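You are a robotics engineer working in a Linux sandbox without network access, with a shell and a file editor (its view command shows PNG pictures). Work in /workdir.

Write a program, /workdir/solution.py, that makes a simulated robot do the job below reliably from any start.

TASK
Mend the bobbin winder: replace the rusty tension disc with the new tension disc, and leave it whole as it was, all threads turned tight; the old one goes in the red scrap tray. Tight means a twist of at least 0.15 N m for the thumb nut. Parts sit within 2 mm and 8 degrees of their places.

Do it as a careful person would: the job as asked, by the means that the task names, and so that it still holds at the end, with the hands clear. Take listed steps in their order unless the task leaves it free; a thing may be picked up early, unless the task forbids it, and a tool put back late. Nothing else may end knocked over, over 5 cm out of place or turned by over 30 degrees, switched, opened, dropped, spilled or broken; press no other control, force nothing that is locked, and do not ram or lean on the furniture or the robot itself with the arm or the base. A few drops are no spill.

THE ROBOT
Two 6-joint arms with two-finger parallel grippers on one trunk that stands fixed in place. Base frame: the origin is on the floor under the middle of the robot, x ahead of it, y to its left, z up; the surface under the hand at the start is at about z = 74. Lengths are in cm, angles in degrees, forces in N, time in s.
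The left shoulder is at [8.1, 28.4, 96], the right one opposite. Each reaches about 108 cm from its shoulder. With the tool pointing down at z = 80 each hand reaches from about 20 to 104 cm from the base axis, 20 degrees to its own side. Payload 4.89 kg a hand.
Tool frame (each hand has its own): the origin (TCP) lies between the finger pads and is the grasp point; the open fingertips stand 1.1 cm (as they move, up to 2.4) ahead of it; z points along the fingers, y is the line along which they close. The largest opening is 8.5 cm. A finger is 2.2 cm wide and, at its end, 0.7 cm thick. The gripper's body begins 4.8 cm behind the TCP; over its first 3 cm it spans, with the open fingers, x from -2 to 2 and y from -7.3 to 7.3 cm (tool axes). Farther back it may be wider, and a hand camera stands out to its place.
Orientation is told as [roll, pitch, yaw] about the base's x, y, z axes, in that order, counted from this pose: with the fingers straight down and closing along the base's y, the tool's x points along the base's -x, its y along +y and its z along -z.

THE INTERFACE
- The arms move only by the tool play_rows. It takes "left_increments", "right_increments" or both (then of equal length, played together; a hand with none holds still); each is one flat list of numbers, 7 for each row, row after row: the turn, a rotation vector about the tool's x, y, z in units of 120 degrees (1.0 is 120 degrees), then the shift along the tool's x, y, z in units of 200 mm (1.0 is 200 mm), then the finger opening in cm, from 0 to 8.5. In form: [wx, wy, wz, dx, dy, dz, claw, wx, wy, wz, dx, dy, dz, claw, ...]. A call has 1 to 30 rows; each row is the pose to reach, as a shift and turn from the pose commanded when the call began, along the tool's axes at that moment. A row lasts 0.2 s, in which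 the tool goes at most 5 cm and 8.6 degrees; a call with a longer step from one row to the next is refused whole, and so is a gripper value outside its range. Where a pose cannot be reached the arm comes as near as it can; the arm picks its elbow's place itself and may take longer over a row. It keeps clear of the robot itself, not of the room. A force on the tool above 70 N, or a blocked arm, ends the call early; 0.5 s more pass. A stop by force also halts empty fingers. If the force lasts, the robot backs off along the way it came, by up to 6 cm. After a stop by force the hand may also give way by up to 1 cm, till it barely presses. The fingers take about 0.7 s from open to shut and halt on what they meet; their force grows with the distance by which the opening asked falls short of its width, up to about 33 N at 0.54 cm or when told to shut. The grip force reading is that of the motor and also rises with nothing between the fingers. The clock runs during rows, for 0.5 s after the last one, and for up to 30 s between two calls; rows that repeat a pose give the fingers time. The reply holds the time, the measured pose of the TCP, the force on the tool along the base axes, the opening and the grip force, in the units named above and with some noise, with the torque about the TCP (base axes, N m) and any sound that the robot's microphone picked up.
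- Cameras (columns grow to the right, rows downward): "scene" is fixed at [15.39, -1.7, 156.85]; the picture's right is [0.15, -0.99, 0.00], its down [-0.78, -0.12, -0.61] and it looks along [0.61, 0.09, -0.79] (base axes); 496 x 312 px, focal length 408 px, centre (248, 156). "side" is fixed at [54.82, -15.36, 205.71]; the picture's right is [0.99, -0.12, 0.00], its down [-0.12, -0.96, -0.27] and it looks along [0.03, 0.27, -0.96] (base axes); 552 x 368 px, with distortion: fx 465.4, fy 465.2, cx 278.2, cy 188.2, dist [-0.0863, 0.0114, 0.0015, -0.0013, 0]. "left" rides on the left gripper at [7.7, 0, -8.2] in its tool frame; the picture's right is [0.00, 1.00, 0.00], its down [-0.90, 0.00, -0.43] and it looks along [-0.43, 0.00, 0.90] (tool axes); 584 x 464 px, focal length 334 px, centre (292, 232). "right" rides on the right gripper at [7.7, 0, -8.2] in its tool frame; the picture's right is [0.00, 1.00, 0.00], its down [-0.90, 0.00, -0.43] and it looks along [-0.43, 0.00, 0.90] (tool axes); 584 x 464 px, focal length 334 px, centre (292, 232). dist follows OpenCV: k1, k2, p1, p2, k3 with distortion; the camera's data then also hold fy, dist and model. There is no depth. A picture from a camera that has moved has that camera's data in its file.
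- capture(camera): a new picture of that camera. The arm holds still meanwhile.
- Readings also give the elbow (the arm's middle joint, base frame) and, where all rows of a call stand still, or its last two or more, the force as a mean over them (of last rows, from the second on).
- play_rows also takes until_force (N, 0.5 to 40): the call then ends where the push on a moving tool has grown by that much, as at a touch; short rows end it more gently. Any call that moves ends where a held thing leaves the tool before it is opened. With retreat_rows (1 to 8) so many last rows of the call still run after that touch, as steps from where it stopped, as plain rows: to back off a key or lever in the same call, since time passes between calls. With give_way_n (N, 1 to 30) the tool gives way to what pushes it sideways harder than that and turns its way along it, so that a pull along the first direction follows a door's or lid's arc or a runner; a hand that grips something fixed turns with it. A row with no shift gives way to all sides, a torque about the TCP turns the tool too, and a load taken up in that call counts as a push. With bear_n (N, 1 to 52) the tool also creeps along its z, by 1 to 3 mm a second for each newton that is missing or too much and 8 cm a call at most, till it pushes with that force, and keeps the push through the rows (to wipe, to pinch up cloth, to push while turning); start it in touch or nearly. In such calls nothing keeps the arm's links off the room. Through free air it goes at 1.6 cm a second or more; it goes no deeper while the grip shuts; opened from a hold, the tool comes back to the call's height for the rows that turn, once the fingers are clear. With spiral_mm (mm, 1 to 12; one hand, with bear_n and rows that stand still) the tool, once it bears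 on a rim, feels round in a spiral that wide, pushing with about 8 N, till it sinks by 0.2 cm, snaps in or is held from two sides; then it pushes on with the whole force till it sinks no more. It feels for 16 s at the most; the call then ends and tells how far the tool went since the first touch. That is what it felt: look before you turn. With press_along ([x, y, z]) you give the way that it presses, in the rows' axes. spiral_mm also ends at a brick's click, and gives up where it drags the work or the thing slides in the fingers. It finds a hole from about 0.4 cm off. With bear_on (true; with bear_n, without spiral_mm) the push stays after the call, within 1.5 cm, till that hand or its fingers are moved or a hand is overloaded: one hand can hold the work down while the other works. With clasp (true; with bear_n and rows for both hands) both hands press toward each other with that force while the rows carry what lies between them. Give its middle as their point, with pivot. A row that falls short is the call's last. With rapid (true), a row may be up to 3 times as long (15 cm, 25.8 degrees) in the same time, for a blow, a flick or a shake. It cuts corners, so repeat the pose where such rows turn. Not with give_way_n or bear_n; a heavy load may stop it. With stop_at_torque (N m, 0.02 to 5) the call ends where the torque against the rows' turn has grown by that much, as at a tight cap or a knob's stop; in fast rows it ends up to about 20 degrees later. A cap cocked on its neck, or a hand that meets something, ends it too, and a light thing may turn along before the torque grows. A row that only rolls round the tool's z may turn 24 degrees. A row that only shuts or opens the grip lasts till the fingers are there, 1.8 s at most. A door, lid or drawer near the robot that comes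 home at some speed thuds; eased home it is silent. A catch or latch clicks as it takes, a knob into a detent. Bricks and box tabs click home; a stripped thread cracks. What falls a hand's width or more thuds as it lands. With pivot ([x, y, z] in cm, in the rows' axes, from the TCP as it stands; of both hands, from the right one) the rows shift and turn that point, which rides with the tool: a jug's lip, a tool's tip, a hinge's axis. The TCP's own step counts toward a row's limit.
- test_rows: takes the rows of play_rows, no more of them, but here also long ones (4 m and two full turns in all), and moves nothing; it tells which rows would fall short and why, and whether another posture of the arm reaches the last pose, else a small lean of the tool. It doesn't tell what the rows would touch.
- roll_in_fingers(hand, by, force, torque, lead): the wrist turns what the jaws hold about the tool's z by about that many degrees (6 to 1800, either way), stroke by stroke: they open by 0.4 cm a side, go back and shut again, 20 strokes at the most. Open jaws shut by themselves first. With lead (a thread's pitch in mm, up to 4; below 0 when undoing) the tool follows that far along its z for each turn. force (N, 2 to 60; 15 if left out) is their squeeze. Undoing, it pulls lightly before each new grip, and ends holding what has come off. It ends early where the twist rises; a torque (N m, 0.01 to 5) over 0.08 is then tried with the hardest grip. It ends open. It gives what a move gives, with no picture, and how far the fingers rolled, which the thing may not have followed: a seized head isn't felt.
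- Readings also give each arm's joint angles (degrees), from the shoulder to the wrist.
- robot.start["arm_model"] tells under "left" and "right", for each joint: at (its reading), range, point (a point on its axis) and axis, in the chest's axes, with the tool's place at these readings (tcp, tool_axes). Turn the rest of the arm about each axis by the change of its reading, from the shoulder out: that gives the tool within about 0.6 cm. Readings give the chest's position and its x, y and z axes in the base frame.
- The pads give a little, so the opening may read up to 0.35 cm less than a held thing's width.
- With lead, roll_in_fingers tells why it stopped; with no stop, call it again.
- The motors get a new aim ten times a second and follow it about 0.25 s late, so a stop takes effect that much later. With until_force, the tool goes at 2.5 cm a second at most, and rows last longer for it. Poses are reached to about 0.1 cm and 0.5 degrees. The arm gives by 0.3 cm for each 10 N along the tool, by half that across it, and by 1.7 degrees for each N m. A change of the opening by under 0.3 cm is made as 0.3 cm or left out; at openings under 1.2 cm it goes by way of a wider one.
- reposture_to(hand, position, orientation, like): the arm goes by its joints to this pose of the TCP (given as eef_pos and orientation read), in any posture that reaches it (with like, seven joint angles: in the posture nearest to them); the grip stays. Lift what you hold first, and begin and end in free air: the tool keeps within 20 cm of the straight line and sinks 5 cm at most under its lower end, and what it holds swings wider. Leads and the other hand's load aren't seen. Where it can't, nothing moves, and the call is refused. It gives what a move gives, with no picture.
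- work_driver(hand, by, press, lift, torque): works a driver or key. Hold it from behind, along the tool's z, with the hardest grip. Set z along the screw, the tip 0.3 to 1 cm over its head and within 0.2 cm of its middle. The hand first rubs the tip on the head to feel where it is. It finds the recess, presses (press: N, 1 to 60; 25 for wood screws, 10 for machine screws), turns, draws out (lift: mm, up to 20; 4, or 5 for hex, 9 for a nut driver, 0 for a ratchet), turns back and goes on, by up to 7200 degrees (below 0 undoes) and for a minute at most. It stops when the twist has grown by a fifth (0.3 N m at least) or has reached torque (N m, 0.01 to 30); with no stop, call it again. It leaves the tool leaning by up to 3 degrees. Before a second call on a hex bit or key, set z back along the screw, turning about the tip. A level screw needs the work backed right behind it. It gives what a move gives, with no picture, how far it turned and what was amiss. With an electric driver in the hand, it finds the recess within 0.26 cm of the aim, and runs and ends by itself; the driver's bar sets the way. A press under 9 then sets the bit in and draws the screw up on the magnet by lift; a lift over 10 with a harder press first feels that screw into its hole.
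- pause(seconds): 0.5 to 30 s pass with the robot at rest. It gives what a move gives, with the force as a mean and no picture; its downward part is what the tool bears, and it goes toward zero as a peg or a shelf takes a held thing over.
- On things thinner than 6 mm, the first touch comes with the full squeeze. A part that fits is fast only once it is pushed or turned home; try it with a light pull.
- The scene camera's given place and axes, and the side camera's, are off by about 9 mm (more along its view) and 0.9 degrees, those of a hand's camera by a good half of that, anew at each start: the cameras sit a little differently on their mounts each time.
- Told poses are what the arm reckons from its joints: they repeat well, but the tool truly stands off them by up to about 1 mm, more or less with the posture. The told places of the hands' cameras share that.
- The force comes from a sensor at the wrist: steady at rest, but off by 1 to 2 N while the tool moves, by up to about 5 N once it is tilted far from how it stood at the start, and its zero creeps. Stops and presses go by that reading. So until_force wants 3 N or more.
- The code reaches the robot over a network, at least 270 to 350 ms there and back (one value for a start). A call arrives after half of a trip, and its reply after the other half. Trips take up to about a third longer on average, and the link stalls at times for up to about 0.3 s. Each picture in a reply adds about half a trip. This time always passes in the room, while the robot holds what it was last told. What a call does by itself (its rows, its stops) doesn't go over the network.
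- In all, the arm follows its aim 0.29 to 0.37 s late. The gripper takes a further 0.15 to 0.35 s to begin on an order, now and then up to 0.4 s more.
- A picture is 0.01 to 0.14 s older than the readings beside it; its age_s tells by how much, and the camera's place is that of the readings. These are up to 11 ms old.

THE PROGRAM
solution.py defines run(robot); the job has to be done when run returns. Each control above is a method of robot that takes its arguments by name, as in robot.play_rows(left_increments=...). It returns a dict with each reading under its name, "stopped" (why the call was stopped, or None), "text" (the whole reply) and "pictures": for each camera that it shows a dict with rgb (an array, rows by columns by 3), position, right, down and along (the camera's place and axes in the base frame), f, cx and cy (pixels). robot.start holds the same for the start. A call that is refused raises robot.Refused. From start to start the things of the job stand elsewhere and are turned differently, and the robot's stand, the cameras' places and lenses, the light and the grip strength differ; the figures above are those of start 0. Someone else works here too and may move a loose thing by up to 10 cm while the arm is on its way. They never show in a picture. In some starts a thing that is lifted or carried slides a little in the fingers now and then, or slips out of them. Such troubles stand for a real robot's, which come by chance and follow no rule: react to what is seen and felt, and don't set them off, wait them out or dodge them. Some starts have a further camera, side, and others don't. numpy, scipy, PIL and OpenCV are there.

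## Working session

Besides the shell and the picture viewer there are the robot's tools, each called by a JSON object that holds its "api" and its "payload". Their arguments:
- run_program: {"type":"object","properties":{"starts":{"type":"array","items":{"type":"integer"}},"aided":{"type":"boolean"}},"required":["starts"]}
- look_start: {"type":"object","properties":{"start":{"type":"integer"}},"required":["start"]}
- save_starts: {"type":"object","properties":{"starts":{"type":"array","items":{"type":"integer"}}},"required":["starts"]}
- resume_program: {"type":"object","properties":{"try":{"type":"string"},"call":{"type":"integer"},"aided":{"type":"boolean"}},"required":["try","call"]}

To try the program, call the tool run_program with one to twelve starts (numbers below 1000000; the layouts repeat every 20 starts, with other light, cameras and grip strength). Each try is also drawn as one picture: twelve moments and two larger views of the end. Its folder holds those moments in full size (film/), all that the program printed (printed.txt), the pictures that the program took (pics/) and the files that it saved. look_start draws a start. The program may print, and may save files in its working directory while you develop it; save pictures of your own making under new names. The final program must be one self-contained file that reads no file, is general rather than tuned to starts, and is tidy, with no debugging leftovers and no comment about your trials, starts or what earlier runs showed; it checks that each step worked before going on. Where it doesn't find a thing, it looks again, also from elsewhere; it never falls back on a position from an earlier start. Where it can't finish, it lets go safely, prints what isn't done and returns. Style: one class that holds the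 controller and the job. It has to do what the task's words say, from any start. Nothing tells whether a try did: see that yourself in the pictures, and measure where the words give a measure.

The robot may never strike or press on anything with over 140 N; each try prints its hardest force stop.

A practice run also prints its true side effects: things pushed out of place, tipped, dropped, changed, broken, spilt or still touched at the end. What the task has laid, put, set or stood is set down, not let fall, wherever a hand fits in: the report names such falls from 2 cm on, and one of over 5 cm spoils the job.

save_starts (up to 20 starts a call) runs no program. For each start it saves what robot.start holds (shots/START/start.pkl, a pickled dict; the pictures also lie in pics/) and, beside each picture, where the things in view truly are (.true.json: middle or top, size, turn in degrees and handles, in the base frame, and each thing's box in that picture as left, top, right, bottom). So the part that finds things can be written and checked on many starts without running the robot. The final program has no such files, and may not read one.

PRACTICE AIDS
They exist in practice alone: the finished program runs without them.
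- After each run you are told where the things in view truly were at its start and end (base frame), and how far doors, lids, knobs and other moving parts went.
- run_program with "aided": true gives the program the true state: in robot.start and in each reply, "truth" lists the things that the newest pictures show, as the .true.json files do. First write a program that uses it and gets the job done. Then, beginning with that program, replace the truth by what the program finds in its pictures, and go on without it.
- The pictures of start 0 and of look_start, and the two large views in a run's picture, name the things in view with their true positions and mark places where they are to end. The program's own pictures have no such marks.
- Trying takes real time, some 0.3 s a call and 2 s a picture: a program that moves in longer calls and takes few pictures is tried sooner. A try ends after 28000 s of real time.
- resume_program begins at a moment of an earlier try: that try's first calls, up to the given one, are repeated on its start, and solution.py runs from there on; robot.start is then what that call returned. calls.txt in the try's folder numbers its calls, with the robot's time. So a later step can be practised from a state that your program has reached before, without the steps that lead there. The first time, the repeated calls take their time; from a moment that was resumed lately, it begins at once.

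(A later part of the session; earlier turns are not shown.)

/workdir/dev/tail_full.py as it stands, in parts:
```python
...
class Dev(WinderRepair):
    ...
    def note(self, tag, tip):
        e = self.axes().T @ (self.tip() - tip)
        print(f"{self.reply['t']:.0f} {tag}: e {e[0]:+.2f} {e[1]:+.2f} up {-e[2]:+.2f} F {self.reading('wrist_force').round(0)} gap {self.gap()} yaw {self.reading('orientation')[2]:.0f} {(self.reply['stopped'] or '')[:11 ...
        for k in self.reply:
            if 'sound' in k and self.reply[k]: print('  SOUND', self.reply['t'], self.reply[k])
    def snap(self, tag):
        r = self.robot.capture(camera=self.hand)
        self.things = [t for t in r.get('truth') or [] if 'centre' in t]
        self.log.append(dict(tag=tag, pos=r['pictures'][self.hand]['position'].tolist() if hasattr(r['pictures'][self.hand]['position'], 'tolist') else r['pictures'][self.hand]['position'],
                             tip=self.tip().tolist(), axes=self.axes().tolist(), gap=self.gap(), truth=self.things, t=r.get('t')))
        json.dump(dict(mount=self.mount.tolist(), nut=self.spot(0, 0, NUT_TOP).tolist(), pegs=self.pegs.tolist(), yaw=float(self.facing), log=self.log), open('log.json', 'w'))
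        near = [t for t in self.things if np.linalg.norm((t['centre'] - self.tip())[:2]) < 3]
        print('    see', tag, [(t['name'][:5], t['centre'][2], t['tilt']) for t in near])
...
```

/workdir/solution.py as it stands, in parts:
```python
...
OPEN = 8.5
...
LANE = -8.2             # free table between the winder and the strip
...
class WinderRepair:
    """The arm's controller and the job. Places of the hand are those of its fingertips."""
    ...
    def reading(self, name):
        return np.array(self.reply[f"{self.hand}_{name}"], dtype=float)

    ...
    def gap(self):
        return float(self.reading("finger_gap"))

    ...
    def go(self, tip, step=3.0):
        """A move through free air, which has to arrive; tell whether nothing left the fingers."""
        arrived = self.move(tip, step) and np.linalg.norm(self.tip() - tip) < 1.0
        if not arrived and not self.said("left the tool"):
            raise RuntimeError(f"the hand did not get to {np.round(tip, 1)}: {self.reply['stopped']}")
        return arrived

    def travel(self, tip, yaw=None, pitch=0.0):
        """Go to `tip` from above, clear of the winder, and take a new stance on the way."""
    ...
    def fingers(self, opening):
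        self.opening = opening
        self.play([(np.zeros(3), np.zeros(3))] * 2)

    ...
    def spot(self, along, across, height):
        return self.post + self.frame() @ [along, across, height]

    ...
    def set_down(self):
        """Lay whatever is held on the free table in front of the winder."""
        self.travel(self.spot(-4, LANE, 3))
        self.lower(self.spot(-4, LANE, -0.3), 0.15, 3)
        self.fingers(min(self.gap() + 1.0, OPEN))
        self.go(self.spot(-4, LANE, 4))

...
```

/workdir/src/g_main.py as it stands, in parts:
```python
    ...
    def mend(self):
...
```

```bash
cd /workdir; cat src/a_head.py src/b_geo.py src/c_vis.py
```

```text
"""Replace the rusty tension disc of a bobbin winder.

One hand unscrews the thumb nut, parks the parts of the tension stack on the
pegs of the wooden strip, lays the rusty disc in the scrap tray, builds the
stack up again on the new disc and tightens the nut.

Lengths are in cm, angles in degrees, forces in N, places in the base frame.
"""
from collections import namedtuple

import cv2
import numpy as np
from scipy.optimize import least_squares
from scipy.spatial.transform import Rotation

UP = np.array([0.0, 0.0, 1.0])
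FINGERS_DOWN = np.diag([-1.0, 1.0, -1.0])
TIP = 2.4               # nearly shut fingertips, ahead of the TCP
OPEN = 8.5
TABLE = 74.0            # rough height, for the first search only

# The peg strip: heights above the table, and a peg's (radius, height) rings
# counted from its shoulder.
STRIP_TOP, SHOULDER = 0.8, 1.7
PEG_COUNT, PEG_PITCH, PIN = 8, 4.8, 0.8
PEG_RINGS = ((0.6, -0.9), (0.6, 0.0), (0.23, 0.5), (0.1, PIN))

# The winder: heights above the table, and its box in the post's frame (along the strip, across it).
NUT_TOP, POST_TIP, WINDER_TOP = 11.8, 11.4, 5.3
NUT_RINGS = ((1.22, -0.8), (1.22, -0.1), (1.12, 0.0))
WINDER_BOX = (-13.0, 3.6), (-5.0, 5.0)
LANE = -8.2             # free table between the winder and the strip
THREAD, PITCH = 0.65, 0.1
TIGHT = 0.22            # N m

TRAY_FLOOR, TRAY_RIM = 0.4, 2.5

# A part of the stack. `foot` is its height in the stack. `take` and `give` are the fingertips'
# heights over that as they take it off the post and as they let it go there; `bite` is theirs
# over its foot where nothing wider lies below it.
Part = namedtuple("Part", "name width foot take give bite tint peg")
NUT = Part("thumb nut", 2.46, 10.4, 0.4, 0.4 + THREAD, 0.4, "steel", 6)
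SPRING = Part("spring", 1.8, 9.0, -0.02, 0.1, -0.3, "steel", 5)
BRASS = Part("brass washer", 2.26, 8.6, -0.2, -0.25, -0.3, "brass", 4)
FELT = Part("felt washer", 1.97, 8.2, 0.11, 0.1, -0.3, "felt", 3)
UPPER = Part("upper disc", 2.6, 7.9, -0.02, 0.0, -0.3, "steel", 2)
RUSTY = Part("rusty disc", 2.6, 7.6, -0.25, None, -0.3, "rust", 1)
NEW = Part("new disc", 2.6, 7.6, -0.25, -0.25, -0.3, "steel", 0)
BENEATH = {SPRING: "brass", BRASS: "felt", FELT: "steel", UPPER: "rust", RUSTY: "felt"}
POST, PEG, TRAY, LOOSE = "on the post", "on its peg", "in the tray", "loose"

# Shares of red over green and of green over blue in a colour's sum.
TINTS = {"steel": (0.0, 0.01), "brass": (0.13, 0.27), "felt": (0.52, -0.03),
         "rust": (0.22, 0.095), "wood": (0.11, 0.115), "tray": (0.35, 0.015)}


# ---------------------------------------------------------------- geometry

def unit(vector):
    return vector / np.linalg.norm(vector)


def at_height(point, z):
    return np.array([point[0], point[1], z])


def heading(yaw):
    return np.array([np.cos(np.radians(yaw)), np.sin(np.radians(yaw)), 0.0])


def bearing(vector):
    return np.degrees(np.arctan2(vector[1], vector[0]))


def tool_axes(angles):
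    """The tool's axes at [roll, pitch, yaw]. Its camera looks toward the yaw; a pitch raises the camera."""
    return Rotation.from_euler("xyz", angles, degrees=True).as_matrix() @ FINGERS_DOWN


def circle(radius, z=0.0, count=72):
    angle = np.linspace(0, 2 * np.pi, count, endpoint=False)
    return np.c_[radius * np.cos(angle), radius * np.sin(angle), np.full(count, z)]


def view_of(picture, mount=np.zeros(6)):
    """A picture with its camera's pose, corrected by the mount's shift and turn."""
    axes = np.c_[picture["right"], picture["down"], picture["along"]]
    return dict(picture, origin=picture["position"] + axes @ mount[:3],
                axes=axes @ Rotation.from_rotvec(mount[3:]).as_matrix())


def project(view, points):
    """Pixels of points; those behind the camera land far outside the picture."""
    local = (points - view["origin"]) @ view["axes"]
    depth = np.maximum(local[..., 2], 1e-3)
    x, y = np.clip(local[..., 0] / depth, -2, 2), np.clip(local[..., 1] / depth, -2, 2)
    if view.get("dist") is not None:
        k1, k2, p1, p2, k3 = view["dist"]
        r = x * x + y * y
        gain = 1 + k1 * r + k2 * r ** 2 + k3 * r ** 3
        x, y = (x * gain + 2 * p1 * x * y + p2 * (r + 2 * x * x),
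                y * gain + 2 * p2 * x * y + p1 * (r + 2 * y * y))
    return np.stack([x * view["f"] + view["cx"] - 0.5,
                     y * view.get("fy", view["f"]) + view["cy"] - 0.5], axis=-1)


def on_plane(view, pixel, z):
    """The point at height z that a hand camera shows at this pixel."""
    ray = view["axes"] @ [(pixel[0] + 0.5 - view["cx"]) / view["f"],
                          (pixel[1] + 0.5 - view["cy"]) / view["f"], 1.0]
    return view["origin"] + ray * (z - view["origin"][2]) / ray[2]


def in_frame(view, pixels, margin=0):
    height, width = view["rgb"].shape[:2]
    return np.all((pixels >= margin) & (pixels <= [width - 1 - margin, height - 1 - margin]), axis=-1)


def sample(image, pixels):
    return cv2.remap(image, pixels.astype(np.float32), None, cv2.INTER_LINEAR)


def grid_about(centre, reach, cell):
    steps = np.arange(-reach, reach + cell / 2, cell)
    x, y = np.meshgrid(steps, steps)
    return centre + np.dstack([x, y, np.zeros_like(x)])


def top_view(view, grid):
    """The picture laid onto a level grid of points; black where it shows none."""
    return sample(view["rgb"].astype(np.float32), project(view, grid))


# ------------------------------------------------------------------ vision

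def chroma(rgb):
    total = rgb.sum(axis=-1) + 6.0
    return (rgb[..., 0] - rgb[..., 1]) / total, (rgb[..., 1] - rgb[..., 2]) / total, total


def colours(rgb):
    """Masks of the colours that tell the things of this job apart."""
    red, yellow, total = chroma(rgb)
    lit = total > 60
    return {"wood": lit & (red > 0.045) & (red < 0.2) & (yellow > 0.06) & (yellow < 0.17),
            "red": lit & (red > 0.2) & (yellow < 0.07),
            "brass": lit & (red > 0.0) & (yellow > 0.17),
            "green": (total > 180) & (red < 0.01) & (yellow - red > 0.015)}


def tint(view, centre, spread=70):
    """What the face of a ring is made of, judged from its side toward the camera."""
    toward = view["origin"] - centre
    yaws = bearing(toward) + np.linspace(-spread, spread, 15)
    face = np.array([[centre + radius * heading(yaw) for yaw in yaws] for radius in (0.65, 0.75, 0.85)])
    seen = np.median(chroma(top_view(view, face))[:2], axis=(1, 2))
    return min(TINTS, key=lambda name: np.linalg.norm(seen - TINTS[name]))


def blobs(mask, grid, close):
    """Outlines of a mask's patches in grid coordinates, gaps up to `close` bridged."""
    size = int(close / (grid[0, 1, 0] - grid[0, 0, 0])) | 1
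    mask = cv2.morphologyEx(mask.astype(np.uint8), cv2.MORPH_OPEN, np.ones((2, 2)), anchor=(0, 0))
    mask = cv2.morphologyEx(mask, cv2.MORPH_CLOSE, cv2.getStructuringElement(cv2.MORPH_ELLIPSE, (size, size)))
    contours = cv2.findContours(mask, cv2.RETR_EXTERNAL, cv2.CHAIN_APPROX_NONE)[0]
    return [grid[c[:, 0, 1], c[:, 0, 0], :2].astype(np.float32) for c in contours]


def find_strip(view, z, centre, reach, cell):
    """(length, middle, direction) of the longest wooden strip on the green table."""
    grid = grid_about(at_height(centre, z), reach, cell)
    best = None
    for outline in blobs(colours(top_view(view, grid))["wood"], grid, 2.5):
        middle, (length, width), angle = cv2.minAreaRect(outline)
        if length < width:
            length, width, angle = width, length, angle + 90
        if not (12 < length < 48 and 2.0 < width < 9):
            continue
        middle, along, across = at_height(middle, z), heading(angle), heading(angle + 90)
        beside = np.array([[middle + along * length * s + across * side * (width / 2 + 1.5)
                            for s in np.linspace(-0.45, 0.45, 10)] for side in (-1, 1)])
        if colours(top_view(view, beside))["green"].mean() > 0.35 and (best is None or length > best[0]):
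            best = length, middle, along
    return best


def find_tray(view, z, centre, reach):
    """The middle of the red tray whose rim is at height z, if it shows whole."""
    grid = grid_about(at_height(centre, z), reach, 0.15)
    for outline in sorted(blobs(colours(top_view(view, grid))["red"], grid, 1.0), key=len, reverse=True):
        middle, sides, _ = cv2.minAreaRect(outline)
        whole = in_frame(view, project(view, np.c_[outline, np.full(len(outline), z)]), 4).all()
        if whole and 8.0 < min(sides) and max(sides) < 11.5:
            return at_height(middle, z)
    return None


def dark_spots(view, grid, radius):
    """How much darker than its surroundings a disc of this radius is, at each grid point."""
    cell = grid[0, 1, 0] - grid[0, 0, 0]
    shade = np.log(top_view(view, grid).mean(axis=2) + 12)
    steps = np.arange(-int(1.7 * radius / cell), int(1.7 * radius / cell) + 1) * cell
    x, y = np.meshgrid(steps, steps)
    r, sector = np.hypot(x, y) / radius, (np.arctan2(y, x) + np.pi) // (np.pi / 4) % 8

    def mean_over(mask):
        return cv2.filter2D(shade, -1, (mask / mask.sum()).astype(np.float32))

    around = np.sort([mean_over((r > 1.15) & (r < 1.7) & (sector == k)) for k in range(8)], axis=0)
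    inside = cv2.erode(in_frame(view, project(view, grid)).astype(np.uint8), np.ones(r.shape))
    return (around[1:5].mean(axis=0) - mean_over(r < 0.9)) * inside


def find_nut(views, z, centre, reach):
    """The top of the thumb nut: a dark disc at height z in two views, with brass beneath."""
    grid = grid_about(at_height(centre, z - 0.3), reach, 0.2)
    spots = np.sort([cv2.dilate(dark_spots(view, grid, 1.3), np.ones((7, 7))) for view in views], axis=0)
    score = cv2.GaussianBlur(spots[-2].astype(np.float32), (0, 0), 2)
    for _ in range(6):
        row, column = np.unravel_index(score.argmax(), score.shape)
        if score[row, column] < 0.3:
            break
        below = grid_about(grid[row, column] - 2.6 * UP, 2.0, 0.1)
        if max(colours(top_view(view, below))["brass"].sum() for view in views) > 10:
            return at_height(grid[row, column], z)
        cv2.circle(score, (int(column), int(row)), 12, 0, -1)
    return None


def silhouette(view, centre, rings, count=48):
    """Points on the outline of a turned body, and their outward normals in the picture."""
    points = centre + np.vstack([circle(*ring) for ring in rings])
    normals = circle(1.0, count=count)[:, :2]
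    outermost = (project(view, points) @ normals.T).argmax(axis=0)
    broad = np.array([radius for radius, _ in rings])[outermost // 72] > 0.3
    return points[outermost][broad], normals[broad]


def sight(view, centre, rings, reach):
    """The pixel of a dark turned body's centre, within `reach` pixels of where it is expected."""
    points, normals = silhouette(view, centre, rings)
    pixels = project(view, points)
    if not in_frame(view, pixels, 6).all():
        return None
    grey = view["rgb"].astype(np.float32).mean(axis=2)
    shade = cv2.GaussianBlur(np.log(grey + 12), (0, 0), 1.0)
    shifts = grid_about(np.zeros(3), reach, 1.0)[..., :2].reshape(-1, 1, 2)
    rise = sample(shade, pixels + shifts + 1.5 * normals) - sample(shade, pixels + shifts - 1.5 * normals)
    shift = shifts[np.clip(rise, -0.5, 0.5).mean(axis=1).argmax(), 0]
    steps = np.arange(-3.0, 3.01, 0.25)
    for _ in range(3):
        profile = sample(grey, (pixels + shift)[:, None] + normals[:, None] * steps[:, None])
        slope = np.maximum(profile[:, 4:] - profile[:, :-4], 0)
        peak = slope.max(axis=1)
        weight = np.maximum(slope - 0.5 * peak[:, None], 0)
        offset = weight @ steps[2:-2] / (weight.sum(axis=1) + 1e-6)
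        clear = peak > max(0.4 * np.percentile(peak, 75), 6)
        if clear.mean() < 0.6:
            return None
        design = np.c_[normals, np.ones(len(normals))][clear]
        fit = least_squares(lambda x: design @ x - offset[clear], np.zeros(3), loss="soft_l1", f_scale=0.3)
        shift = shift + fit.x[:2]
    if (np.abs(fit.fun) < 0.9).sum() < 0.6 * len(normals):
        return None
    return project(view, centre) + shift


def find_pegs(view, middle, along):
    """The row of pegs on a strip, starting with the one that the bright new disc hides."""
    shoulder = middle + (SHOULDER - STRIP_TOP) * UP
    grid = grid_about(shoulder - 0.4 * UP, 24, 0.1)
    spots = dark_spots(view, grid, 0.7).astype(np.float32)
    places = (np.arange(PEG_COUNT) - (PEG_COUNT - 1) / 2) * PEG_PITCH
    yaw = bearing(along)
    shifts = grid_about(np.zeros(3), 2.0, 0.1).reshape(-1, 1, 3)
    best = 0.0, None, None
    for turn in np.arange(-3, 3.1, 0.5):
        rows = shoulder + shifts + places[:, None] * heading(yaw + turn)
        darkness = sample(spots, (rows[..., :2] - grid[0, 0, :2]) / 0.1)
        k = darkness.sum(axis=1).argmax()
        if darkness[k].sum() > best[0]:
            best = darkness[k].sum(), rows[k], darkness[k]
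    _, pegs, darkness = best
    if pegs is None or np.sort(darkness)[1] < 0.3 or darkness.argmin() not in (0, PEG_COUNT - 1):
        return None
    return pegs if darkness.argmin() == 0 else pegs[::-1]


def calibrate(pictures, nut, pegs):
    """Fit the hand camera's mount, the nut and the row of pegs to pictures from several sides."""
    along = pegs[-1] - pegs[0]
    state = np.r_[np.zeros(6), nut, pegs[0], bearing(along)]

    def marks(x):
        return np.vstack([x[6:9], x[9:12] + np.arange(PEG_COUNT)[:, None] * PEG_PITCH * heading(x[12])])

    def misfit(x):
        pixels = [project(view_of(picture, x[:6]), marks(x)) for picture in pictures]
        return np.array([pixels[i][k] - pixel for i, k, pixel in seen])

    for reach in (30, 8, 3):
        seen = []
        for i, picture in enumerate(pictures):
            view = view_of(picture, state[:6])
            for k, mark in enumerate(marks(state)):
                pixel = None if k == 1 else sight(view, mark, PEG_RINGS if k else NUT_RINGS, reach)
                if pixel is not None:
                    seen.append((i, k, pixel))
        if len(seen) < 15:
            return None
        for scale in (reach / 3, reach / 10):
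            state = least_squares(lambda x: np.r_[misfit(x).ravel(), 0.1 * x[:3], 5 * x[3:6], 5 * (x[8] - nut[2])],
                                  state, loss="cauchy", f_scale=scale, x_scale="jac").x
    good = np.linalg.norm(misfit(state), axis=1) < 1.0
    if good.sum() < 15 or sum(ok and k == 0 for ok, (_, k, _) in zip(good, seen)) < 3:
        return None
    return state[:6], marks(state)[0], marks(state)[1:]
```

```bash
cd /workdir; cat src/d_ctl.py
```

```text
# ---------------------------------------------------------------- the robot

class WinderRepair:
    """The arm's controller and the job. Places of the hand are those of its fingertips."""

    def __init__(self, robot):
        self.robot = robot
        self.reply = robot.start
        self.hand = "left"
        self.opening = OPEN
        self.yaw = self.pitch = 0.0     # the stance that moves keep
        self.facing = 0.0               # the yaw for work, toward the winder across the strip
        self.mount = np.zeros(6)
        self.table = TABLE
        self.post = None
        self.pegs = None
        self.tray = None
        self.references = []
        self.places = {**dict.fromkeys((NUT, SPRING, BRASS, FELT, UPPER, RUSTY), POST), NEW: PEG}

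    # ---- readings

    def reading(self, name):
        return np.array(self.reply[f"{self.hand}_{name}"], dtype=float)

    def angles(self):
        """Roll, pitch and yaw; the yaw runs on past half a turn, as the wrist does."""
        model = self.robot.start["arm_model"][self.hand]
        sense = -np.sign(np.dot(model["axis"][-1], model["tool_axes"][2]))
        roll, pitch, yaw = self.reading("orientation")
        return np.array([roll, pitch, yaw + 360 * round((sense * self.reading("joint angles")[-1] - yaw) / 360)])

    def axes(self):
        return tool_axes(self.angles())

    def tip(self):
        return self.reading("eef_pos") + TIP * self.axes()[:, 2]

    def gap(self):
        return float(self.reading("finger_gap"))

    def said(self, words):
        return words in (self.reply["stopped"] or "")

    def holds(self, part):
        return abs(self.gap() - part.width) < 0.17 and self.reading("grip_force") > 8

    def picture(self, camera=None):
        camera = camera or self.hand
        return self.robot.capture(camera=camera)["pictures"][camera]

    def look(self):
        return view_of(self.picture(), self.mount)

    # ---- motion

    def play(self, steps, **options):
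        """Play (turn, shift) steps, given in the tool's axes; tell whether all of them ran."""
        rows = [[*(turn / 120), *(shift / 20), self.opening] for turn, shift in steps]
        self.reply = self.robot.play_rows(**{f"{self.hand}_increments": np.ravel(rows).tolist()}, **options)
        return not self.reply["stopped"]

    def move(self, tip, step=3.0, **options):
        """Go in a straight line to `tip` and to the stance; tell whether nothing stopped the hand."""
        goal = np.array([0.0, self.pitch, self.yaw])
        while True:
            start, angles, axes = self.tip(), self.angles(), self.axes()
            count = int(np.ceil(max(np.linalg.norm(tip - start) / step, np.linalg.norm(goal - angles) / 8, 1)))
            steps = []
            for share in np.minimum(np.arange(1, min(count + 1, 20) + 1) / count, 1):
                turned = tool_axes(angles + share * (goal - angles))
                shift = share * (tip - start) - TIP * (turned[:, 2] - axes[:, 2])
                steps.append((Rotation.from_matrix(axes.T @ turned).as_rotvec(degrees=True), axes.T @ shift))
            if not self.play(steps, **options):
                return False
            if count <= 20:
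                return True

    def go(self, tip, step=3.0):
        """A move through free air, which has to arrive; tell whether nothing left the fingers."""
        arrived = self.move(tip, step) and np.linalg.norm(self.tip() - tip) < 1.0
        if not arrived and not self.said("left the tool"):
            raise RuntimeError(f"the hand did not get to {np.round(tip, 1)}: {self.reply['stopped']}")
        return arrived

    def travel(self, tip, yaw=None, pitch=0.0):
        """Go to `tip` from above, clear of the winder, and take a new stance on the way."""
        yaw = self.facing if yaw is None else yaw
        clear = self.table + NUT_TOP + 3
        if np.linalg.norm((self.tip() - tip)[:2]) < 0.8 and (yaw, pitch) == (self.yaw, self.pitch):
            return self.go(tip)
        if self.tip()[2] < clear - 0.5 and not self.go(at_height(self.tip(), clear)):
            return False
        self.yaw, self.pitch = yaw, pitch
        return self.go(at_height(tip, max(clear, tip[2]))) and (tip[2] >= clear or self.go(tip))

    def lower(self, tip, step=0.25, force=4):
        """Sink gently to `tip`, past mere brushes; tell whether the hand got there."""
        while True:
            height = self.tip()[2]
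            if self.move(tip, step, until_force=force) or self.tip()[2] < tip[2] + 0.1:
                return True
            if self.tip()[2] > height - 0.08:
                return False

    def settle(self, tip, across=0.04, height=0.06, tries=6):
        """Repeat a small move until the readings say that the fingertips are there."""
        for _ in range(tries):
            error, lean = self.tip() - tip, self.angles()[:2] - [0, self.pitch]
            if np.linalg.norm(error[:2]) <= across and abs(error[2]) <= height and np.linalg.norm(lean) < 0.6:
                return
            self.move(tip)

    def fingers(self, opening):
        self.opening = opening
        self.play([(np.zeros(3), np.zeros(3))] * 2)

    def feel_height(self, above, depth):
        """The height at which the fingertips bear on what lies below `above`."""
        self.go(above)
        self.settle(above)
        free = self.reading("wrist_force")[2]
        if self.move(above - depth * UP, step=0.1, until_force=3):
            raise RuntimeError("there was nothing to touch")
        for _ in range(5):
            if self.reading("wrist_force")[2] - free > 1.5:
                break
            self.play([(np.zeros(3), np.array([0, 0, 0.05]))] * 3)
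        height = self.tip()[2]
        self.go(above)
        return height

    # ---- finding things

    def rough_strip(self):
        """The peg strip, from the first pictures or else from a search with the hands' cameras."""
        def longest(pictures):
            found = [find_strip(view_of(picture), TABLE + STRIP_TOP, (55, 0), 80, 0.4) for picture in pictures]
            return max(filter(None, found), key=lambda strip: strip[0], default=None)

        strip = longest(self.robot.start["pictures"].values())
        for hand, x, y in (("left", 40, 45), ("right", 40, -45), ("left", 70, 35), ("right", 70, -35),
                           ("left", 50, 5), ("right", 50, -25)):
            if strip is not None:
                break
            self.hand = hand
            self.move(np.array([x, y, TABLE + 38]))
            strip = longest([self.picture(), self.picture("scene")])
        if strip is None:
            raise RuntimeError("the peg strip was not found")
        return strip[1:]

    def choose_hand(self, place):
        """Draw the farther hand back to its shoulder and work with the nearer one."""
        side = 1 if place[1] > 0 else -1
        self.hand = "right" if side > 0 else "left"
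        self.go(np.array([42, -side * 40, TABLE + 36]))
        self.hand = "left" if side > 0 else "right"
        self.go(at_height(self.tip(), max(self.tip()[2], TABLE + 32)))

    def overview(self, middle, along):
        """Find the row of pegs and the nut from high above; face the winder across the strip."""
        across = np.cross(UP, along) * np.sign(np.cross(UP, along) @ middle)
        for toward, height in ((across, 32), (-across, 32), (across, 38), (-across, 38)):
            self.yaw = self.facing = np.clip(bearing(toward), -110, 110)
            views, pegs = [], None
            for shift in (0, -9, 9):
                self.go(at_height(middle + 6 * toward + shift * along, TABLE + height))
                views.append(self.look())
                strip = find_strip(views[-1], TABLE + STRIP_TOP, middle, 40, 0.2)
                if strip is not None and strip[0] > 35:
                    middle = strip[1]
                    pegs = find_pegs(views[-1], *strip[1:]) if pegs is None else pegs
            nut = find_nut(views, TABLE + NUT_TOP, middle, 30)
            if pegs is not None and nut is not None:
                return nut, pegs
        raise RuntimeError("the thumb nut or the new disc was not found")

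    def survey(self, nut, pegs):
        """Measure the nut, the pegs and the camera's own mount from near by, then feel the height."""
        beside = pegs[np.argmin(np.linalg.norm(pegs - nut, axis=1))]
        stands = [(at_height((nut + beside) / 2, nut[2] + 12), 0), (nut + 5 * UP, -60), (nut + 5 * UP, 60),
                  (nut + 3 * UP, 0), (at_height(beside, nut[2] + 5), 45), (pegs[5] + 6 * UP, 0),
                  (pegs[3] + 8 * UP, -45), (pegs[2] + 6 * UP, 0)]
        pictures, found = [], None
        for lift in (0, 3):
            for tip, turn in stands:
                self.yaw = self.facing + turn
                self.go(tip + lift * UP)
                pictures.append(self.picture())
            self.go(at_height(self.tip(), nut[2] + 6))
            found = calibrate(pictures, nut, pegs)
            if found is not None:
                break
        else:
            raise RuntimeError("the nut and the pegs could not be measured")
        self.mount, nut, self.pegs = found
        self.go(nut + 5 * UP)
        self.fingers(0)
        top = self.feel_height(nut + 1.5 * UP, 2.8)
        self.mount[:3] += view_of(pictures[0])["axes"].T @ ((top - nut[2]) * UP)
        self.table = top - NUT_TOP
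        self.post = at_height(nut, self.table)
        self.pegs[:, 2] = self.table + SHOULDER

    def frame(self):
        """The post's frame: along the strip from the new disc's peg, across from the strip, and up."""
        along = unit(self.pegs[-1] - self.pegs[0])
        across = np.cross(UP, along)
        return np.c_[along, across * np.sign(across @ (self.post - self.pegs[0])), UP]

    def spot(self, along, across, height):
        return self.post + self.frame() @ [along, across, height]

    def look_round(self):
        """Views of the whole workplace from high above, always from the same stands."""
        self.travel(self.spot(0, LANE, 20))
        for along, across, turn in ((-20, -15, 0), (-20, -2, 0), (-12, 3, 90), (12, -2, 0), (12, -15, 0)):
            self.yaw = self.facing + turn
            self.move(self.spot(along, across, 30))
            yield self.look()
```

```bash
cd /workdir; cat src/e_job.py src/f_loose.py src/g_main.py; cat dev/build.sh dev/tail_full.py dev/tail_drop.py dev/exp.sh
```

```text
    def aim_at_tray(self):
        """Bring the hand high over the middle of the tray, wherever that stands now."""
        for _ in range(6):
            found = None
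            if self.tray is not None:
                if not self.travel(at_height(self.tray, self.table + 16)):
                    return
                found = find_tray(self.look(), self.table + TRAY_RIM, self.tray, 25)
                if found is not None and np.linalg.norm(found - self.tray) < 1.0:
                    self.tray = found
                    return
            self.tray = self.tray_in(self.look_round()) if found is None else found
        raise RuntimeError("the scrap tray was not found")

    def tray_in(self, views):
        found = (find_tray(view, self.table + TRAY_RIM, self.post, 55) for view in views)
        return next((middle for middle in found if middle is not None), None)

    # ---- taking parts

    def grip(self, part, tip, hover):
        """Close the fingers on a part, coming down from the height `hover`; tell whether they hold it."""
        self.travel(at_height(tip, hover))
        self.release(part)
        self.settle(at_height(tip, hover), 0.08, 0.3)
        self.lower(tip + 0.15 * UP, 0.4)
        self.settle(tip, 0.05, 0.025, 8)
        self.fingers(part.width - 0.6)
        self.note("grip " + part.name, tip)
        return self.holds(part)

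    def grip_on_post(self, part, change=0.0):
        return self.grip(part, self.spot(0, 0, part.foot + part.take + change), self.table + NUT_TOP + 1)

    def grip_on_peg(self, part):
        peg = self.pegs[part.peg]
        return self.grip(part, peg + part.bite * UP, peg[2] + 2.5)

    def release(self, part):
        self.fingers(part.width + 1.0)

    def lift(self, part, z):
        """Draw the held part straight up, minding a jam; tell whether it is still held."""
        for _ in range(3):
            if self.move(at_height(self.tip(), z), 0.35, until_force=15):
                return self.holds(part)
            if not self.holds(part):
                return False
        raise RuntimeError(f"the {part.name} is jammed")

    def roll(self, height, degrees, **options):
        """Centre the open fingers on the nut and turn it."""
        tip = self.spot(0, 0, NUT.foot + NUT.take + height)
        self.settle(tip, 0.06, 0.1)
        self.reply = self.robot.roll_in_fingers(hand=self.hand, by=degrees, lead=np.sign(degrees) * PITCH * 10, **options)
        self.yaw = self.angles()[2]
        self.opening = NUT.width + (-0.6 if self.holds(NUT) else 1.0)
        self.note("roll", tip)

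    def unscrew(self):
        """Turn the nut until it comes off, and lift it over the post's tip."""
        if not self.grip_on_post(NUT):
            return False
        self.release(NUT)
        for turn in range(12):
            self.roll(min(turn * PITCH, THREAD), -360, force=15 if turn else 30)
            if self.said("come off"):
                break
        else:
            raise RuntimeError("the thumb nut does not come off")
        if not self.lift(NUT, self.table + POST_TIP + 1.0 + NUT.take):
            return False
        self.yaw = self.facing
        return self.go(self.tip())

    def take_off(self, part):
        """Lift the topmost part over the post's tip, with none clinging to it."""
        change = 0.0
        for _ in range(8):
            if self.grip_on_post(part, change) and self.lift(part, self.table + POST_TIP - 0.8):
                self.snap("lifted " + part.name)
                if tint(self.look(), self.spot(0, 0, part.foot)) == BENEATH[part]:
                    return self.lift(part, self.table + POST_TIP + 1.0 + part.take)
                self.lower(self.spot(0, 0, part.foot + part.take + change + 0.05), force=6)
                change = min(change + 0.04, 0.08)
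                self.note("failed cling " + part.name, self.tip())
            else:
                change = max(change - 0.04, -0.12)
                self.note("failed hold " + part.name, self.tip())
            self.release(part)
        raise RuntimeError(f"the {part.name} could not be taken off by itself")

    def pick(self, part):
        """Take a part from where it is; give the fingertips' height over its foot, or None."""
        if self.places[part] == POST:
            return part.take if (self.unscrew() if part is NUT else self.take_off(part)) else None
        if self.places[part] == PEG:
            held = self.grip_on_peg(part) and self.lift(part, self.table + SHOULDER + PIN + 0.8 + part.bite)
            return part.bite if held else None
        return self.pick_up(part)

    # ---- setting parts down

    def carry(self, part, bite, goal):
        """Take a part between the post and its peg, low over the winder's top and the table."""
        along = (self.pegs[part.peg] - self.post) @ self.frame()[:, 0]
        high, middle, low = POST_TIP + 1.0, WINDER_TOP + 1.5, SHOULDER + PIN + 0.8
        way = [self.spot(0, 0, high), self.spot(0, -3.3, high), self.spot(0, -3.6, middle), self.spot(0, LANE, middle),
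               self.spot(0, LANE, low), self.spot(along, LANE, low), at_height(self.pegs[part.peg], self.table + low)]
        if self.places[part] == LOOSE:
            return self.travel(way[-1] + bite * UP) and self.holds(part)
        way = way[1:] if goal == PEG else way[-2::-1]
        return all(self.go(point + bite * UP, step=2.0) and self.holds(part) for point in way)

    def thread(self, part, entry, depth, enough):
        """Pass the held part over a pin's tip, which it meets with the fingertips at `entry`.

        The hand sinks by `depth` at most, and feels round for the pin if it is stopped short of `enough`.
        """
        for aside in (0.0, 0.5, -0.5):
            aim = entry + aside * heading(self.yaw)
            self.go(aim + 0.8 * UP)
            self.settle(aim + 0.8 * UP, 0.03, 0.1, 8)
            self.snap("over " + part.name)
            if self.holds(part) and self.lower(aim - min(depth, 1.3) * UP, 0.12, 5) and depth > 1.3:
                self.lower(at_height(self.tip(), entry[2] - depth), 0.3, 10)
            if self.holds(part) and entry[2] - self.tip()[2] < enough:
                self.note("blocked " + part.name, entry)
                self.play([(np.zeros(3), np.zeros(3))] * 3, bear_n=5, spiral_mm=4)
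                self.note("spiral " + part.name, entry)
            if not self.holds(part):
                return False
            if entry[2] - self.tip()[2] > enough or self.said("held from two sides"):
                self.note("threaded " + part.name, entry - depth * UP)
                return True
        return False

    def put_on_peg(self, part, bite):
        peg = self.pegs[part.peg]
        if not self.thread(part, peg + (PIN + bite) * UP, PIN + 0.4, 0.3):
            return False
        self.release(part)
        self.go(peg + 3 * UP)
        self.snap("on peg " + part.name)
        return tint(self.look(), peg + 0.35 * UP, 170) == part.tint

    def put_on_post(self, part, bite):
        depth = POST_TIP + bite - (part.foot + part.give)
        reach, enough = (depth + 0.5, 0.22) if part is NUT else (depth, depth - 0.8)
        if not self.thread(part, self.spot(0, 0, POST_TIP + bite), reach, enough):
            return False
        self.release(part)
        self.go(self.spot(0, 0, NUT_TOP + 2))
        self.snap("on post " + part.name)
        return tint(self.look(), self.spot(0, 0, part.foot + (1.9 if part is NUT else 0.35))) == part.tint

    def put_in_tray(self, part):
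        for _ in range(4):
            self.aim_at_tray()
            floor = at_height(self.tray, self.table + TRAY_FLOOR)
            if not (self.holds(part) and self.go(floor + 7 * UP)):
                return False
            self.lower(floor + 1.0 * UP, 0.5)
            self.lower(floor - 0.3 * UP, 0.12, 3)
            self.note("tray", floor)
            if self.holds(part) and -0.2 < self.tip()[2] - floor[2] < 0.8:
                self.release(part)
                self.go(floor + 8 * UP)
                return self.lies_in_tray(part)
            self.go(floor + 8 * UP)
        return False

    def lies_in_tray(self, part):
        self.aim_at_tray()
        self.snap("in tray")
        view = self.look()
        middles = grid_about(at_height(self.tray, self.table + TRAY_FLOOR + 0.2), 2.8, 0.4).reshape(-1, 3)
        return any(tint(view, middle, 170) == part.tint for middle in middles)

    def put(self, part, bite, goal):
        """Bring the held part to its goal and let go; tell whether it is seen there."""
        if goal == TRAY:
            return self.put_in_tray(part)
        if not self.carry(part, bite, goal):
            return False
        return self.put_on_peg(part, bite) if goal == PEG else self.put_on_post(part, bite)

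    def set_down(self):
        """Lay whatever is held on the free table in front of the winder."""
        self.travel(self.spot(-4, LANE, 3))
        self.lower(self.spot(-4, LANE, -0.3), 0.15, 3)
        self.fingers(min(self.gap() + 1.0, OPEN))
        self.go(self.spot(-4, LANE, 4))

    # ---- parts that have slipped from the fingers

    def surface(self, points):
        """The points, brought to the height of the table, the strip or the winder's top."""
        local = (points - self.post) @ self.frame()
        ends = (self.pegs[[0, -1]] - self.post) @ self.frame()
        strip = (ends[0, 0] - 2.4, ends[1, 0] + 2.4), (ends[0, 1] - 2.2, ends[0, 1] + 2.2)
        height = np.zeros(local.shape[:-1])
        for box, top in ((strip, STRIP_TOP), (WINDER_BOX, WINDER_TOP)):
            low, high = np.transpose(box)
            height[np.all((local[..., :2] > low) & (local[..., :2] < high), axis=-1)] = top
        return points + (height - local[..., 2])[..., None] * UP

    def close_views(self, place):
        """Views of a place from three sides, as near as the winder lets the hand come."""
        views = []
        for turn in (-70, 0, 70):
            stand = place - 1.5 * heading(self.facing + turn)
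            along, across, _ = (stand - self.post) @ self.frame()
            free = not (WINDER_BOX[0][0] - 4 < along < WINDER_BOX[0][1] + 4 and across > LANE + 1) and across < 4
            self.travel(self.spot(along, min(across, 4), 7 if free else NUT_TOP + 2), self.facing + turn)
            views.append(self.look())
        return views

    def pick_up(self, part):
        raise RuntimeError("lost " + part.name)

    # ---- the job

    def locate(self, part, goal):
        """Where a part is after something went wrong with it."""
        self.note("failed: locate " + part.name, self.tip())
        if self.holds(part):
            self.set_down()
            return LOOSE
        if goal == TRAY and self.lies_in_tray(part):
            return TRAY
        for place, grip in ((POST, self.grip_on_post), (PEG, self.grip_on_peg)):
            if place in (self.places[part], goal):
                found = grip(part)
                self.release(part)
                if found:
                    return place
        return LOOSE

    def bring(self, part, goal):
        """Move a part to its goal, however often it slips; a loose one goes by way of its peg."""
        for _ in range(8):
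            stage = PEG if self.places[part] == LOOSE and goal == POST else goal
            bite = self.pick(part)
            arrived = bite is not None and self.put(part, bite, stage)
            self.places[part] = stage if arrived else self.locate(part, stage)
            if self.places[part] == goal:
                return
        raise RuntimeError(f"the {part.name} could not be put {goal}")

    def tighten(self):
        """Run the nut down its thread; tell whether it is tight, and as low as it was at first."""
        self.travel(self.spot(0, 0, NUT_TOP + 2))
        self.release(NUT)
        self.lower(self.spot(0, 0, NUT.foot + NUT.give))
        for turn in range(12):
            self.roll(max(THREAD - turn * PITCH, 0), 360, force=15, torque=TIGHT)
            tight = self.said("torque asked")
            if tight:
                break
        self.travel(self.spot(0, 0, NUT_TOP + 3))
        self.fingers(0)
        top = self.feel_height(self.spot(0, 0, NUT_TOP + 1.5), 2.0)
        self.note(f"nut top {top - self.table - NUT_TOP:.2f}", self.tip())
        return tight and abs(top - self.table - NUT_TOP) < 0.18

    def mend(self):
        middle, along = self.rough_strip()
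        self.choose_hand(middle)
        self.survey(*self.overview(middle, along))
        self.references = list(self.look_round())
        self.tray = self.tray_in(self.references)
        for part in (NUT, SPRING, BRASS, FELT, UPPER):
            self.bring(part, PEG)
        self.bring(RUSTY, TRAY)
        for part in (NEW, UPPER, FELT, BRASS, SPRING, NUT):
            self.bring(part, POST)
        for _ in range(2):
            if self.tighten():
                return
            self.bring(NUT, PEG)
            self.bring(NUT, POST)
        if not self.tighten():
            raise RuntimeError("the thumb nut does not run down tight")
cd /workdir; cat src/*.py $1 > solution.py; python3 -m py_compile solution.py


import json
class Dev(WinderRepair):
    log = []
    def note(self, tag, tip):
        e = self.axes().T @ (self.tip() - tip)
        print(f"{self.reply['t']:.0f} {tag}: e {e[0]:+.2f} {e[1]:+.2f} up {-e[2]:+.2f} F {self.reading('wrist_force').round(0)} gap {self.gap()} yaw {self.reading('orientation')[2]:.0f} {(self.reply['stopped'] or '')[:110 if 'as much as' not in (self.reply['stopped'] or '') else 17]}")
        for k in self.reply:
            if 'sound' in k and self.reply[k]: print('  SOUND', self.reply['t'], self.reply[k])
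    def snap(self, tag):
        r = self.robot.capture(camera=self.hand)
        self.things = [t for t in r.get('truth') or [] if 'centre' in t]
        self.log.append(dict(tag=tag, pos=r['pictures'][self.hand]['position'].tolist() if hasattr(r['pictures'][self.hand]['position'], 'tolist') else r['pictures'][self.hand]['position'],
                             tip=self.tip().tolist(), axes=self.axes().tolist(), gap=self.gap(), truth=self.things, t=r.get('t')))
        json.dump(dict(mount=self.mount.tolist(), nut=self.spot(0, 0, NUT_TOP).tolist(), pegs=self.pegs.tolist(), yaw=float(self.facing), log=self.log), open('log.json', 'w'))
        near = [t for t in self.things if np.linalg.norm((t['centre'] - self.tip())[:2]) < 3]
        print('    see', tag, [(t['name'][:5], t['centre'][2], t['tilt']) for t in near])
    def play(self, steps, **o):
        ok = super().play(steps, **o)
        if not ok and 'by as much as was asked' not in self.reply['stopped']: print('  STOP', self.reply['t'], self.tip().round(1), self.gap(), self.reply['stopped'][:200])
        for k in self.reply:
            if 'sound' in k and self.reply[k]: print('  SOUND', self.reply['t'], self.reply[k])
        return ok


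def run(robot):
    import builtins, sys
    out = open('full.txt', 'w'); real = builtins.print
    def quiet(*a): real(*a, file=out, flush=True)
    globals()['print'] = quiet
    job = Dev(robot)
    try:
        job.mend(); job.go(job.spot(0, -5, 25)); job.snap('end'); real('done')
    except RuntimeError as e:
        real('FAILED', job.reply['t'], e); job.snap('failed'); job.picture('scene')


import json
class Dev(WinderRepair):
    log = []
    def note(self, tag, tip):
        e = self.axes().T @ (self.tip() - tip)
        print(f"{self.reply['t']:.0f} {tag}: e {e[0]:+.2f} {e[1]:+.2f} up {-e[2]:+.2f} F {self.reading('wrist_force').round(0)} gap {self.gap()} yaw {self.reading('orientation')[2]:.0f} {(self.reply['stopped'] or '')[:110 if 'as much as' not in (self.reply['stopped'] or '') else 17]}")
        for k in self.reply:
            if 'sound' in k and self.reply[k]: print('  SOUND', self.reply['t'], self.reply[k])
    def snap(self, tag):
        r = self.robot.capture(camera=self.hand)
        self.things = [t for t in r.get('truth') or [] if 'centre' in t]
        self.log.append(dict(tag=tag, pos=r['pictures'][self.hand]['position'].tolist() if hasattr(r['pictures'][self.hand]['position'], 'tolist') else r['pictures'][self.hand]['position'],
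                             tip=self.tip().tolist(), axes=self.axes().tolist(), gap=self.gap(), truth=self.things, t=r.get('t')))
        json.dump(dict(mount=self.mount.tolist(), nut=self.spot(0, 0, NUT_TOP).tolist(), pegs=self.pegs.tolist(), yaw=float(self.facing), log=self.log), open('log.json', 'w'))
        near = [t for t in self.things if np.linalg.norm((t['centre'] - self.tip())[:2]) < 3]
        print('    see', tag, [(t['name'][:5], t['centre'][2], t['tilt']) for t in near])
    def play(self, steps, **o):
        ok = super().play(steps, **o)
        if not ok and 'by as much as was asked' not in self.reply['stopped']: print('  STOP', self.reply['t'], self.tip().round(1), self.gap(), self.reply['stopped'][:200])
        for k in self.reply:
            if 'sound' in k and self.reply[k]: print('  SOUND', self.reply['t'], self.reply[k])
        return ok



    def picture(self, camera=None):
        r = self.robot.capture(camera=camera or self.hand)
        self.seen = getattr(self, 'seen', []) + [t for t in r.get('truth') or [] if 'centre' in t]
        return r['pictures'][camera or self.hand]

def run(robot):
    import pickle, builtins
    out = open('full.txt', 'w'); real = builtins.print
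    globals()['print'] = lambda *a: real(*a, file=out, flush=True)
    job = Dev(robot)
    middle, along = job.rough_strip(); job.choose_hand(middle); job.survey(*job.overview(middle, along))
    refs = list(job.look_round()); job.snap('start')
    rng = np.random.default_rng(int(abs(job.mount[0]) * 1e6))
    zones = [(10, 0), (18, -6), (12, -7), (22, -16), (-2, -8), (-10, -8), (-3, -2), (-5, -19), (-12, -13), (4, -13), (0, 6)]
    zones = [zones[k] for k in rng.permutation(len(zones))]
    for n, part in enumerate((NUT, SPRING, BRASS, FELT, UPPER, RUSTY, NEW)):
        if job.pick(part) is None: continue
        a, c = zones[n]
        h = job.surface(job.spot(a, c, 0))[2] - job.table + rng.uniform(3.5, 7)
        pitch = rng.choice([0, 35, 50]) if a >= 10 and c < -3 else 0
        if abs(c) < 7 and a < 5: h = 13
        job.travel(job.spot(a, c, h + (4 if pitch else 0)), job.facing + (135 if pitch else 0), pitch)
        job.fingers(4.5); job.travel(job.spot(0, LANE, 18)); job.fingers(0)
        job.seen = []
        now = list(job.look_round())
        key = {NUT: 'thumb', SPRING: 'spring', BRASS: 'brass', FELT: 'felt', UPPER: 'tension disc', RUSTY: 'rusty', NEW: 'tension disc'}[part]
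        c = [t for t in job.seen if key in t['name'] and (part is RUSTY or 'rusty' not in t['name']) and np.linalg.norm((t['centre'] - job.post)[:2]) > 1]
        c = [t for t in c if part is not UPPER or np.linalg.norm((t['centre'] - job.pegs[0])[:2]) > .5]
        c = [t for t in c if part is not NEW or t['centre'] != upper]
        t = min(c, key=lambda t: np.linalg.norm(t['centre'] - job.spot(*zones[n], 0)), default=None)
        if part is UPPER: upper = t and t['centre']
        views = job.close_views(np.array(t['centre'])) if t and t['centre'][2] > 70 else None
        real(part.name, zones[n], pitch, t and (((t['centre'] - job.post) @ job.frame()).round(1).tolist(), t['tilt']))
        pickle.dump(dict(part=part.name, refs=refs, now=now, views=views, truth=t, post=job.post, pegs=job.pegs, facing=job.facing), open(f'drop{n}.pkl', 'wb'))
        refs = now
    job.travel(job.spot(-4, -2, 14)); real('winder', job.feel_height(job.spot(-4, -2.5, 7.5), 4) - job.table)
# usage: exp.sh RUN tailfile  -> solution.py with the state of RUN and tail's experiment(job)
cd /workdir
python3 - $1 > /tmp/state.py <<'P'
import json,sys,pickle,re
J=json.load(open(f'runs/{sys.argv[1]}/log.json'))
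m=pickle.load(open('shots/0/start.pkl','rb'))['arm_model']
print(f'''
def run(robot):
    job = Dev(robot); robot.start.setdefault('arm_model', {m!r})
    job.mount, top, job.pegs, job.yaw = np.array({J['mount']}), np.array({J['nut']}), np.array({J['pegs']}), {J['yaw']}
    job.hand = 'left' if top[1] > 0 else 'right'; job.table = top[2] - NUT_TOP; job.post = at_height(top, job.table)
    job.facing = job.yaw
    job.opening = job.gap() - (0.6 if job.reading('grip_force') > 8 else 0)
    if hasattr(job, 'restore'): job.restore()
    experiment(job)
''')
P
sed '/^def run/,$d' dev/tail_full.py > /tmp/t.py; cat src/*.py /tmp/t.py $2 /tmp/state.py > solution.py; python3 -m py_compile solution.py
```

```bash
cd /workdir; cat >> src/g_main.py <<'E'

    def withdraw(self):
        """Set down whatever is held, and leave the open hand high over the table."""
        if self.post is not None:
            if self.gap() > 1.0 and self.reading("grip_force") > 8:
                self.set_down()
            self.travel(self.spot(0, LANE, 25))
        self.fingers(OPEN)

    def report(self, trouble):
        print(f"Not done: {trouble}.")
        for part, place in self.places.items():
            print(f"The {part.name} was last {place}.")
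E
cat > src_tail.txt <<'E'


def run(robot):
    job = WinderRepair(robot)
    for stage in (job.mend, job.withdraw):
        try:
            stage()
        except (RuntimeError, robot.Refused) as trouble:
            job.report(trouble)
E
mv src_tail.txt dev/tail_final.py
cat > dev/final.sh <<'E'
cd /workdir; cat src/*.py dev/tail_final.py | grep -v 'self\.note(\|self\.snap(' > solution.py; python3 -m py_compile solution.py
E
python3 - <<'E'
import re
s=open('/workdir/dev/tail_full.py').read()
s=s.replace("job.mend(); job.go(job.spot(0, -5, 25)); job.snap('end'); real('done')","job.mend(); job.withdraw(); job.snap('end'); real('done', job.reply['t'])")
open('/workdir/dev/tail_full.py','w').write(s)
E
sh dev/final.sh && sh dev/build.sh dev/tail_full.py; cat dev/ev.sh; ls runs | tail -5
```

```text
for d in runs/$1_*; do echo "== $d"; grep -E "fail|block|STOP|SOUND" $d/full.txt | grep -v "see blocked" | grep -v "it sank" | sed 's/; the commanded.*//' | cut -c1-${2:-130}; done
016_start18
016_start22
016_start24
016_start27
016_start32
```

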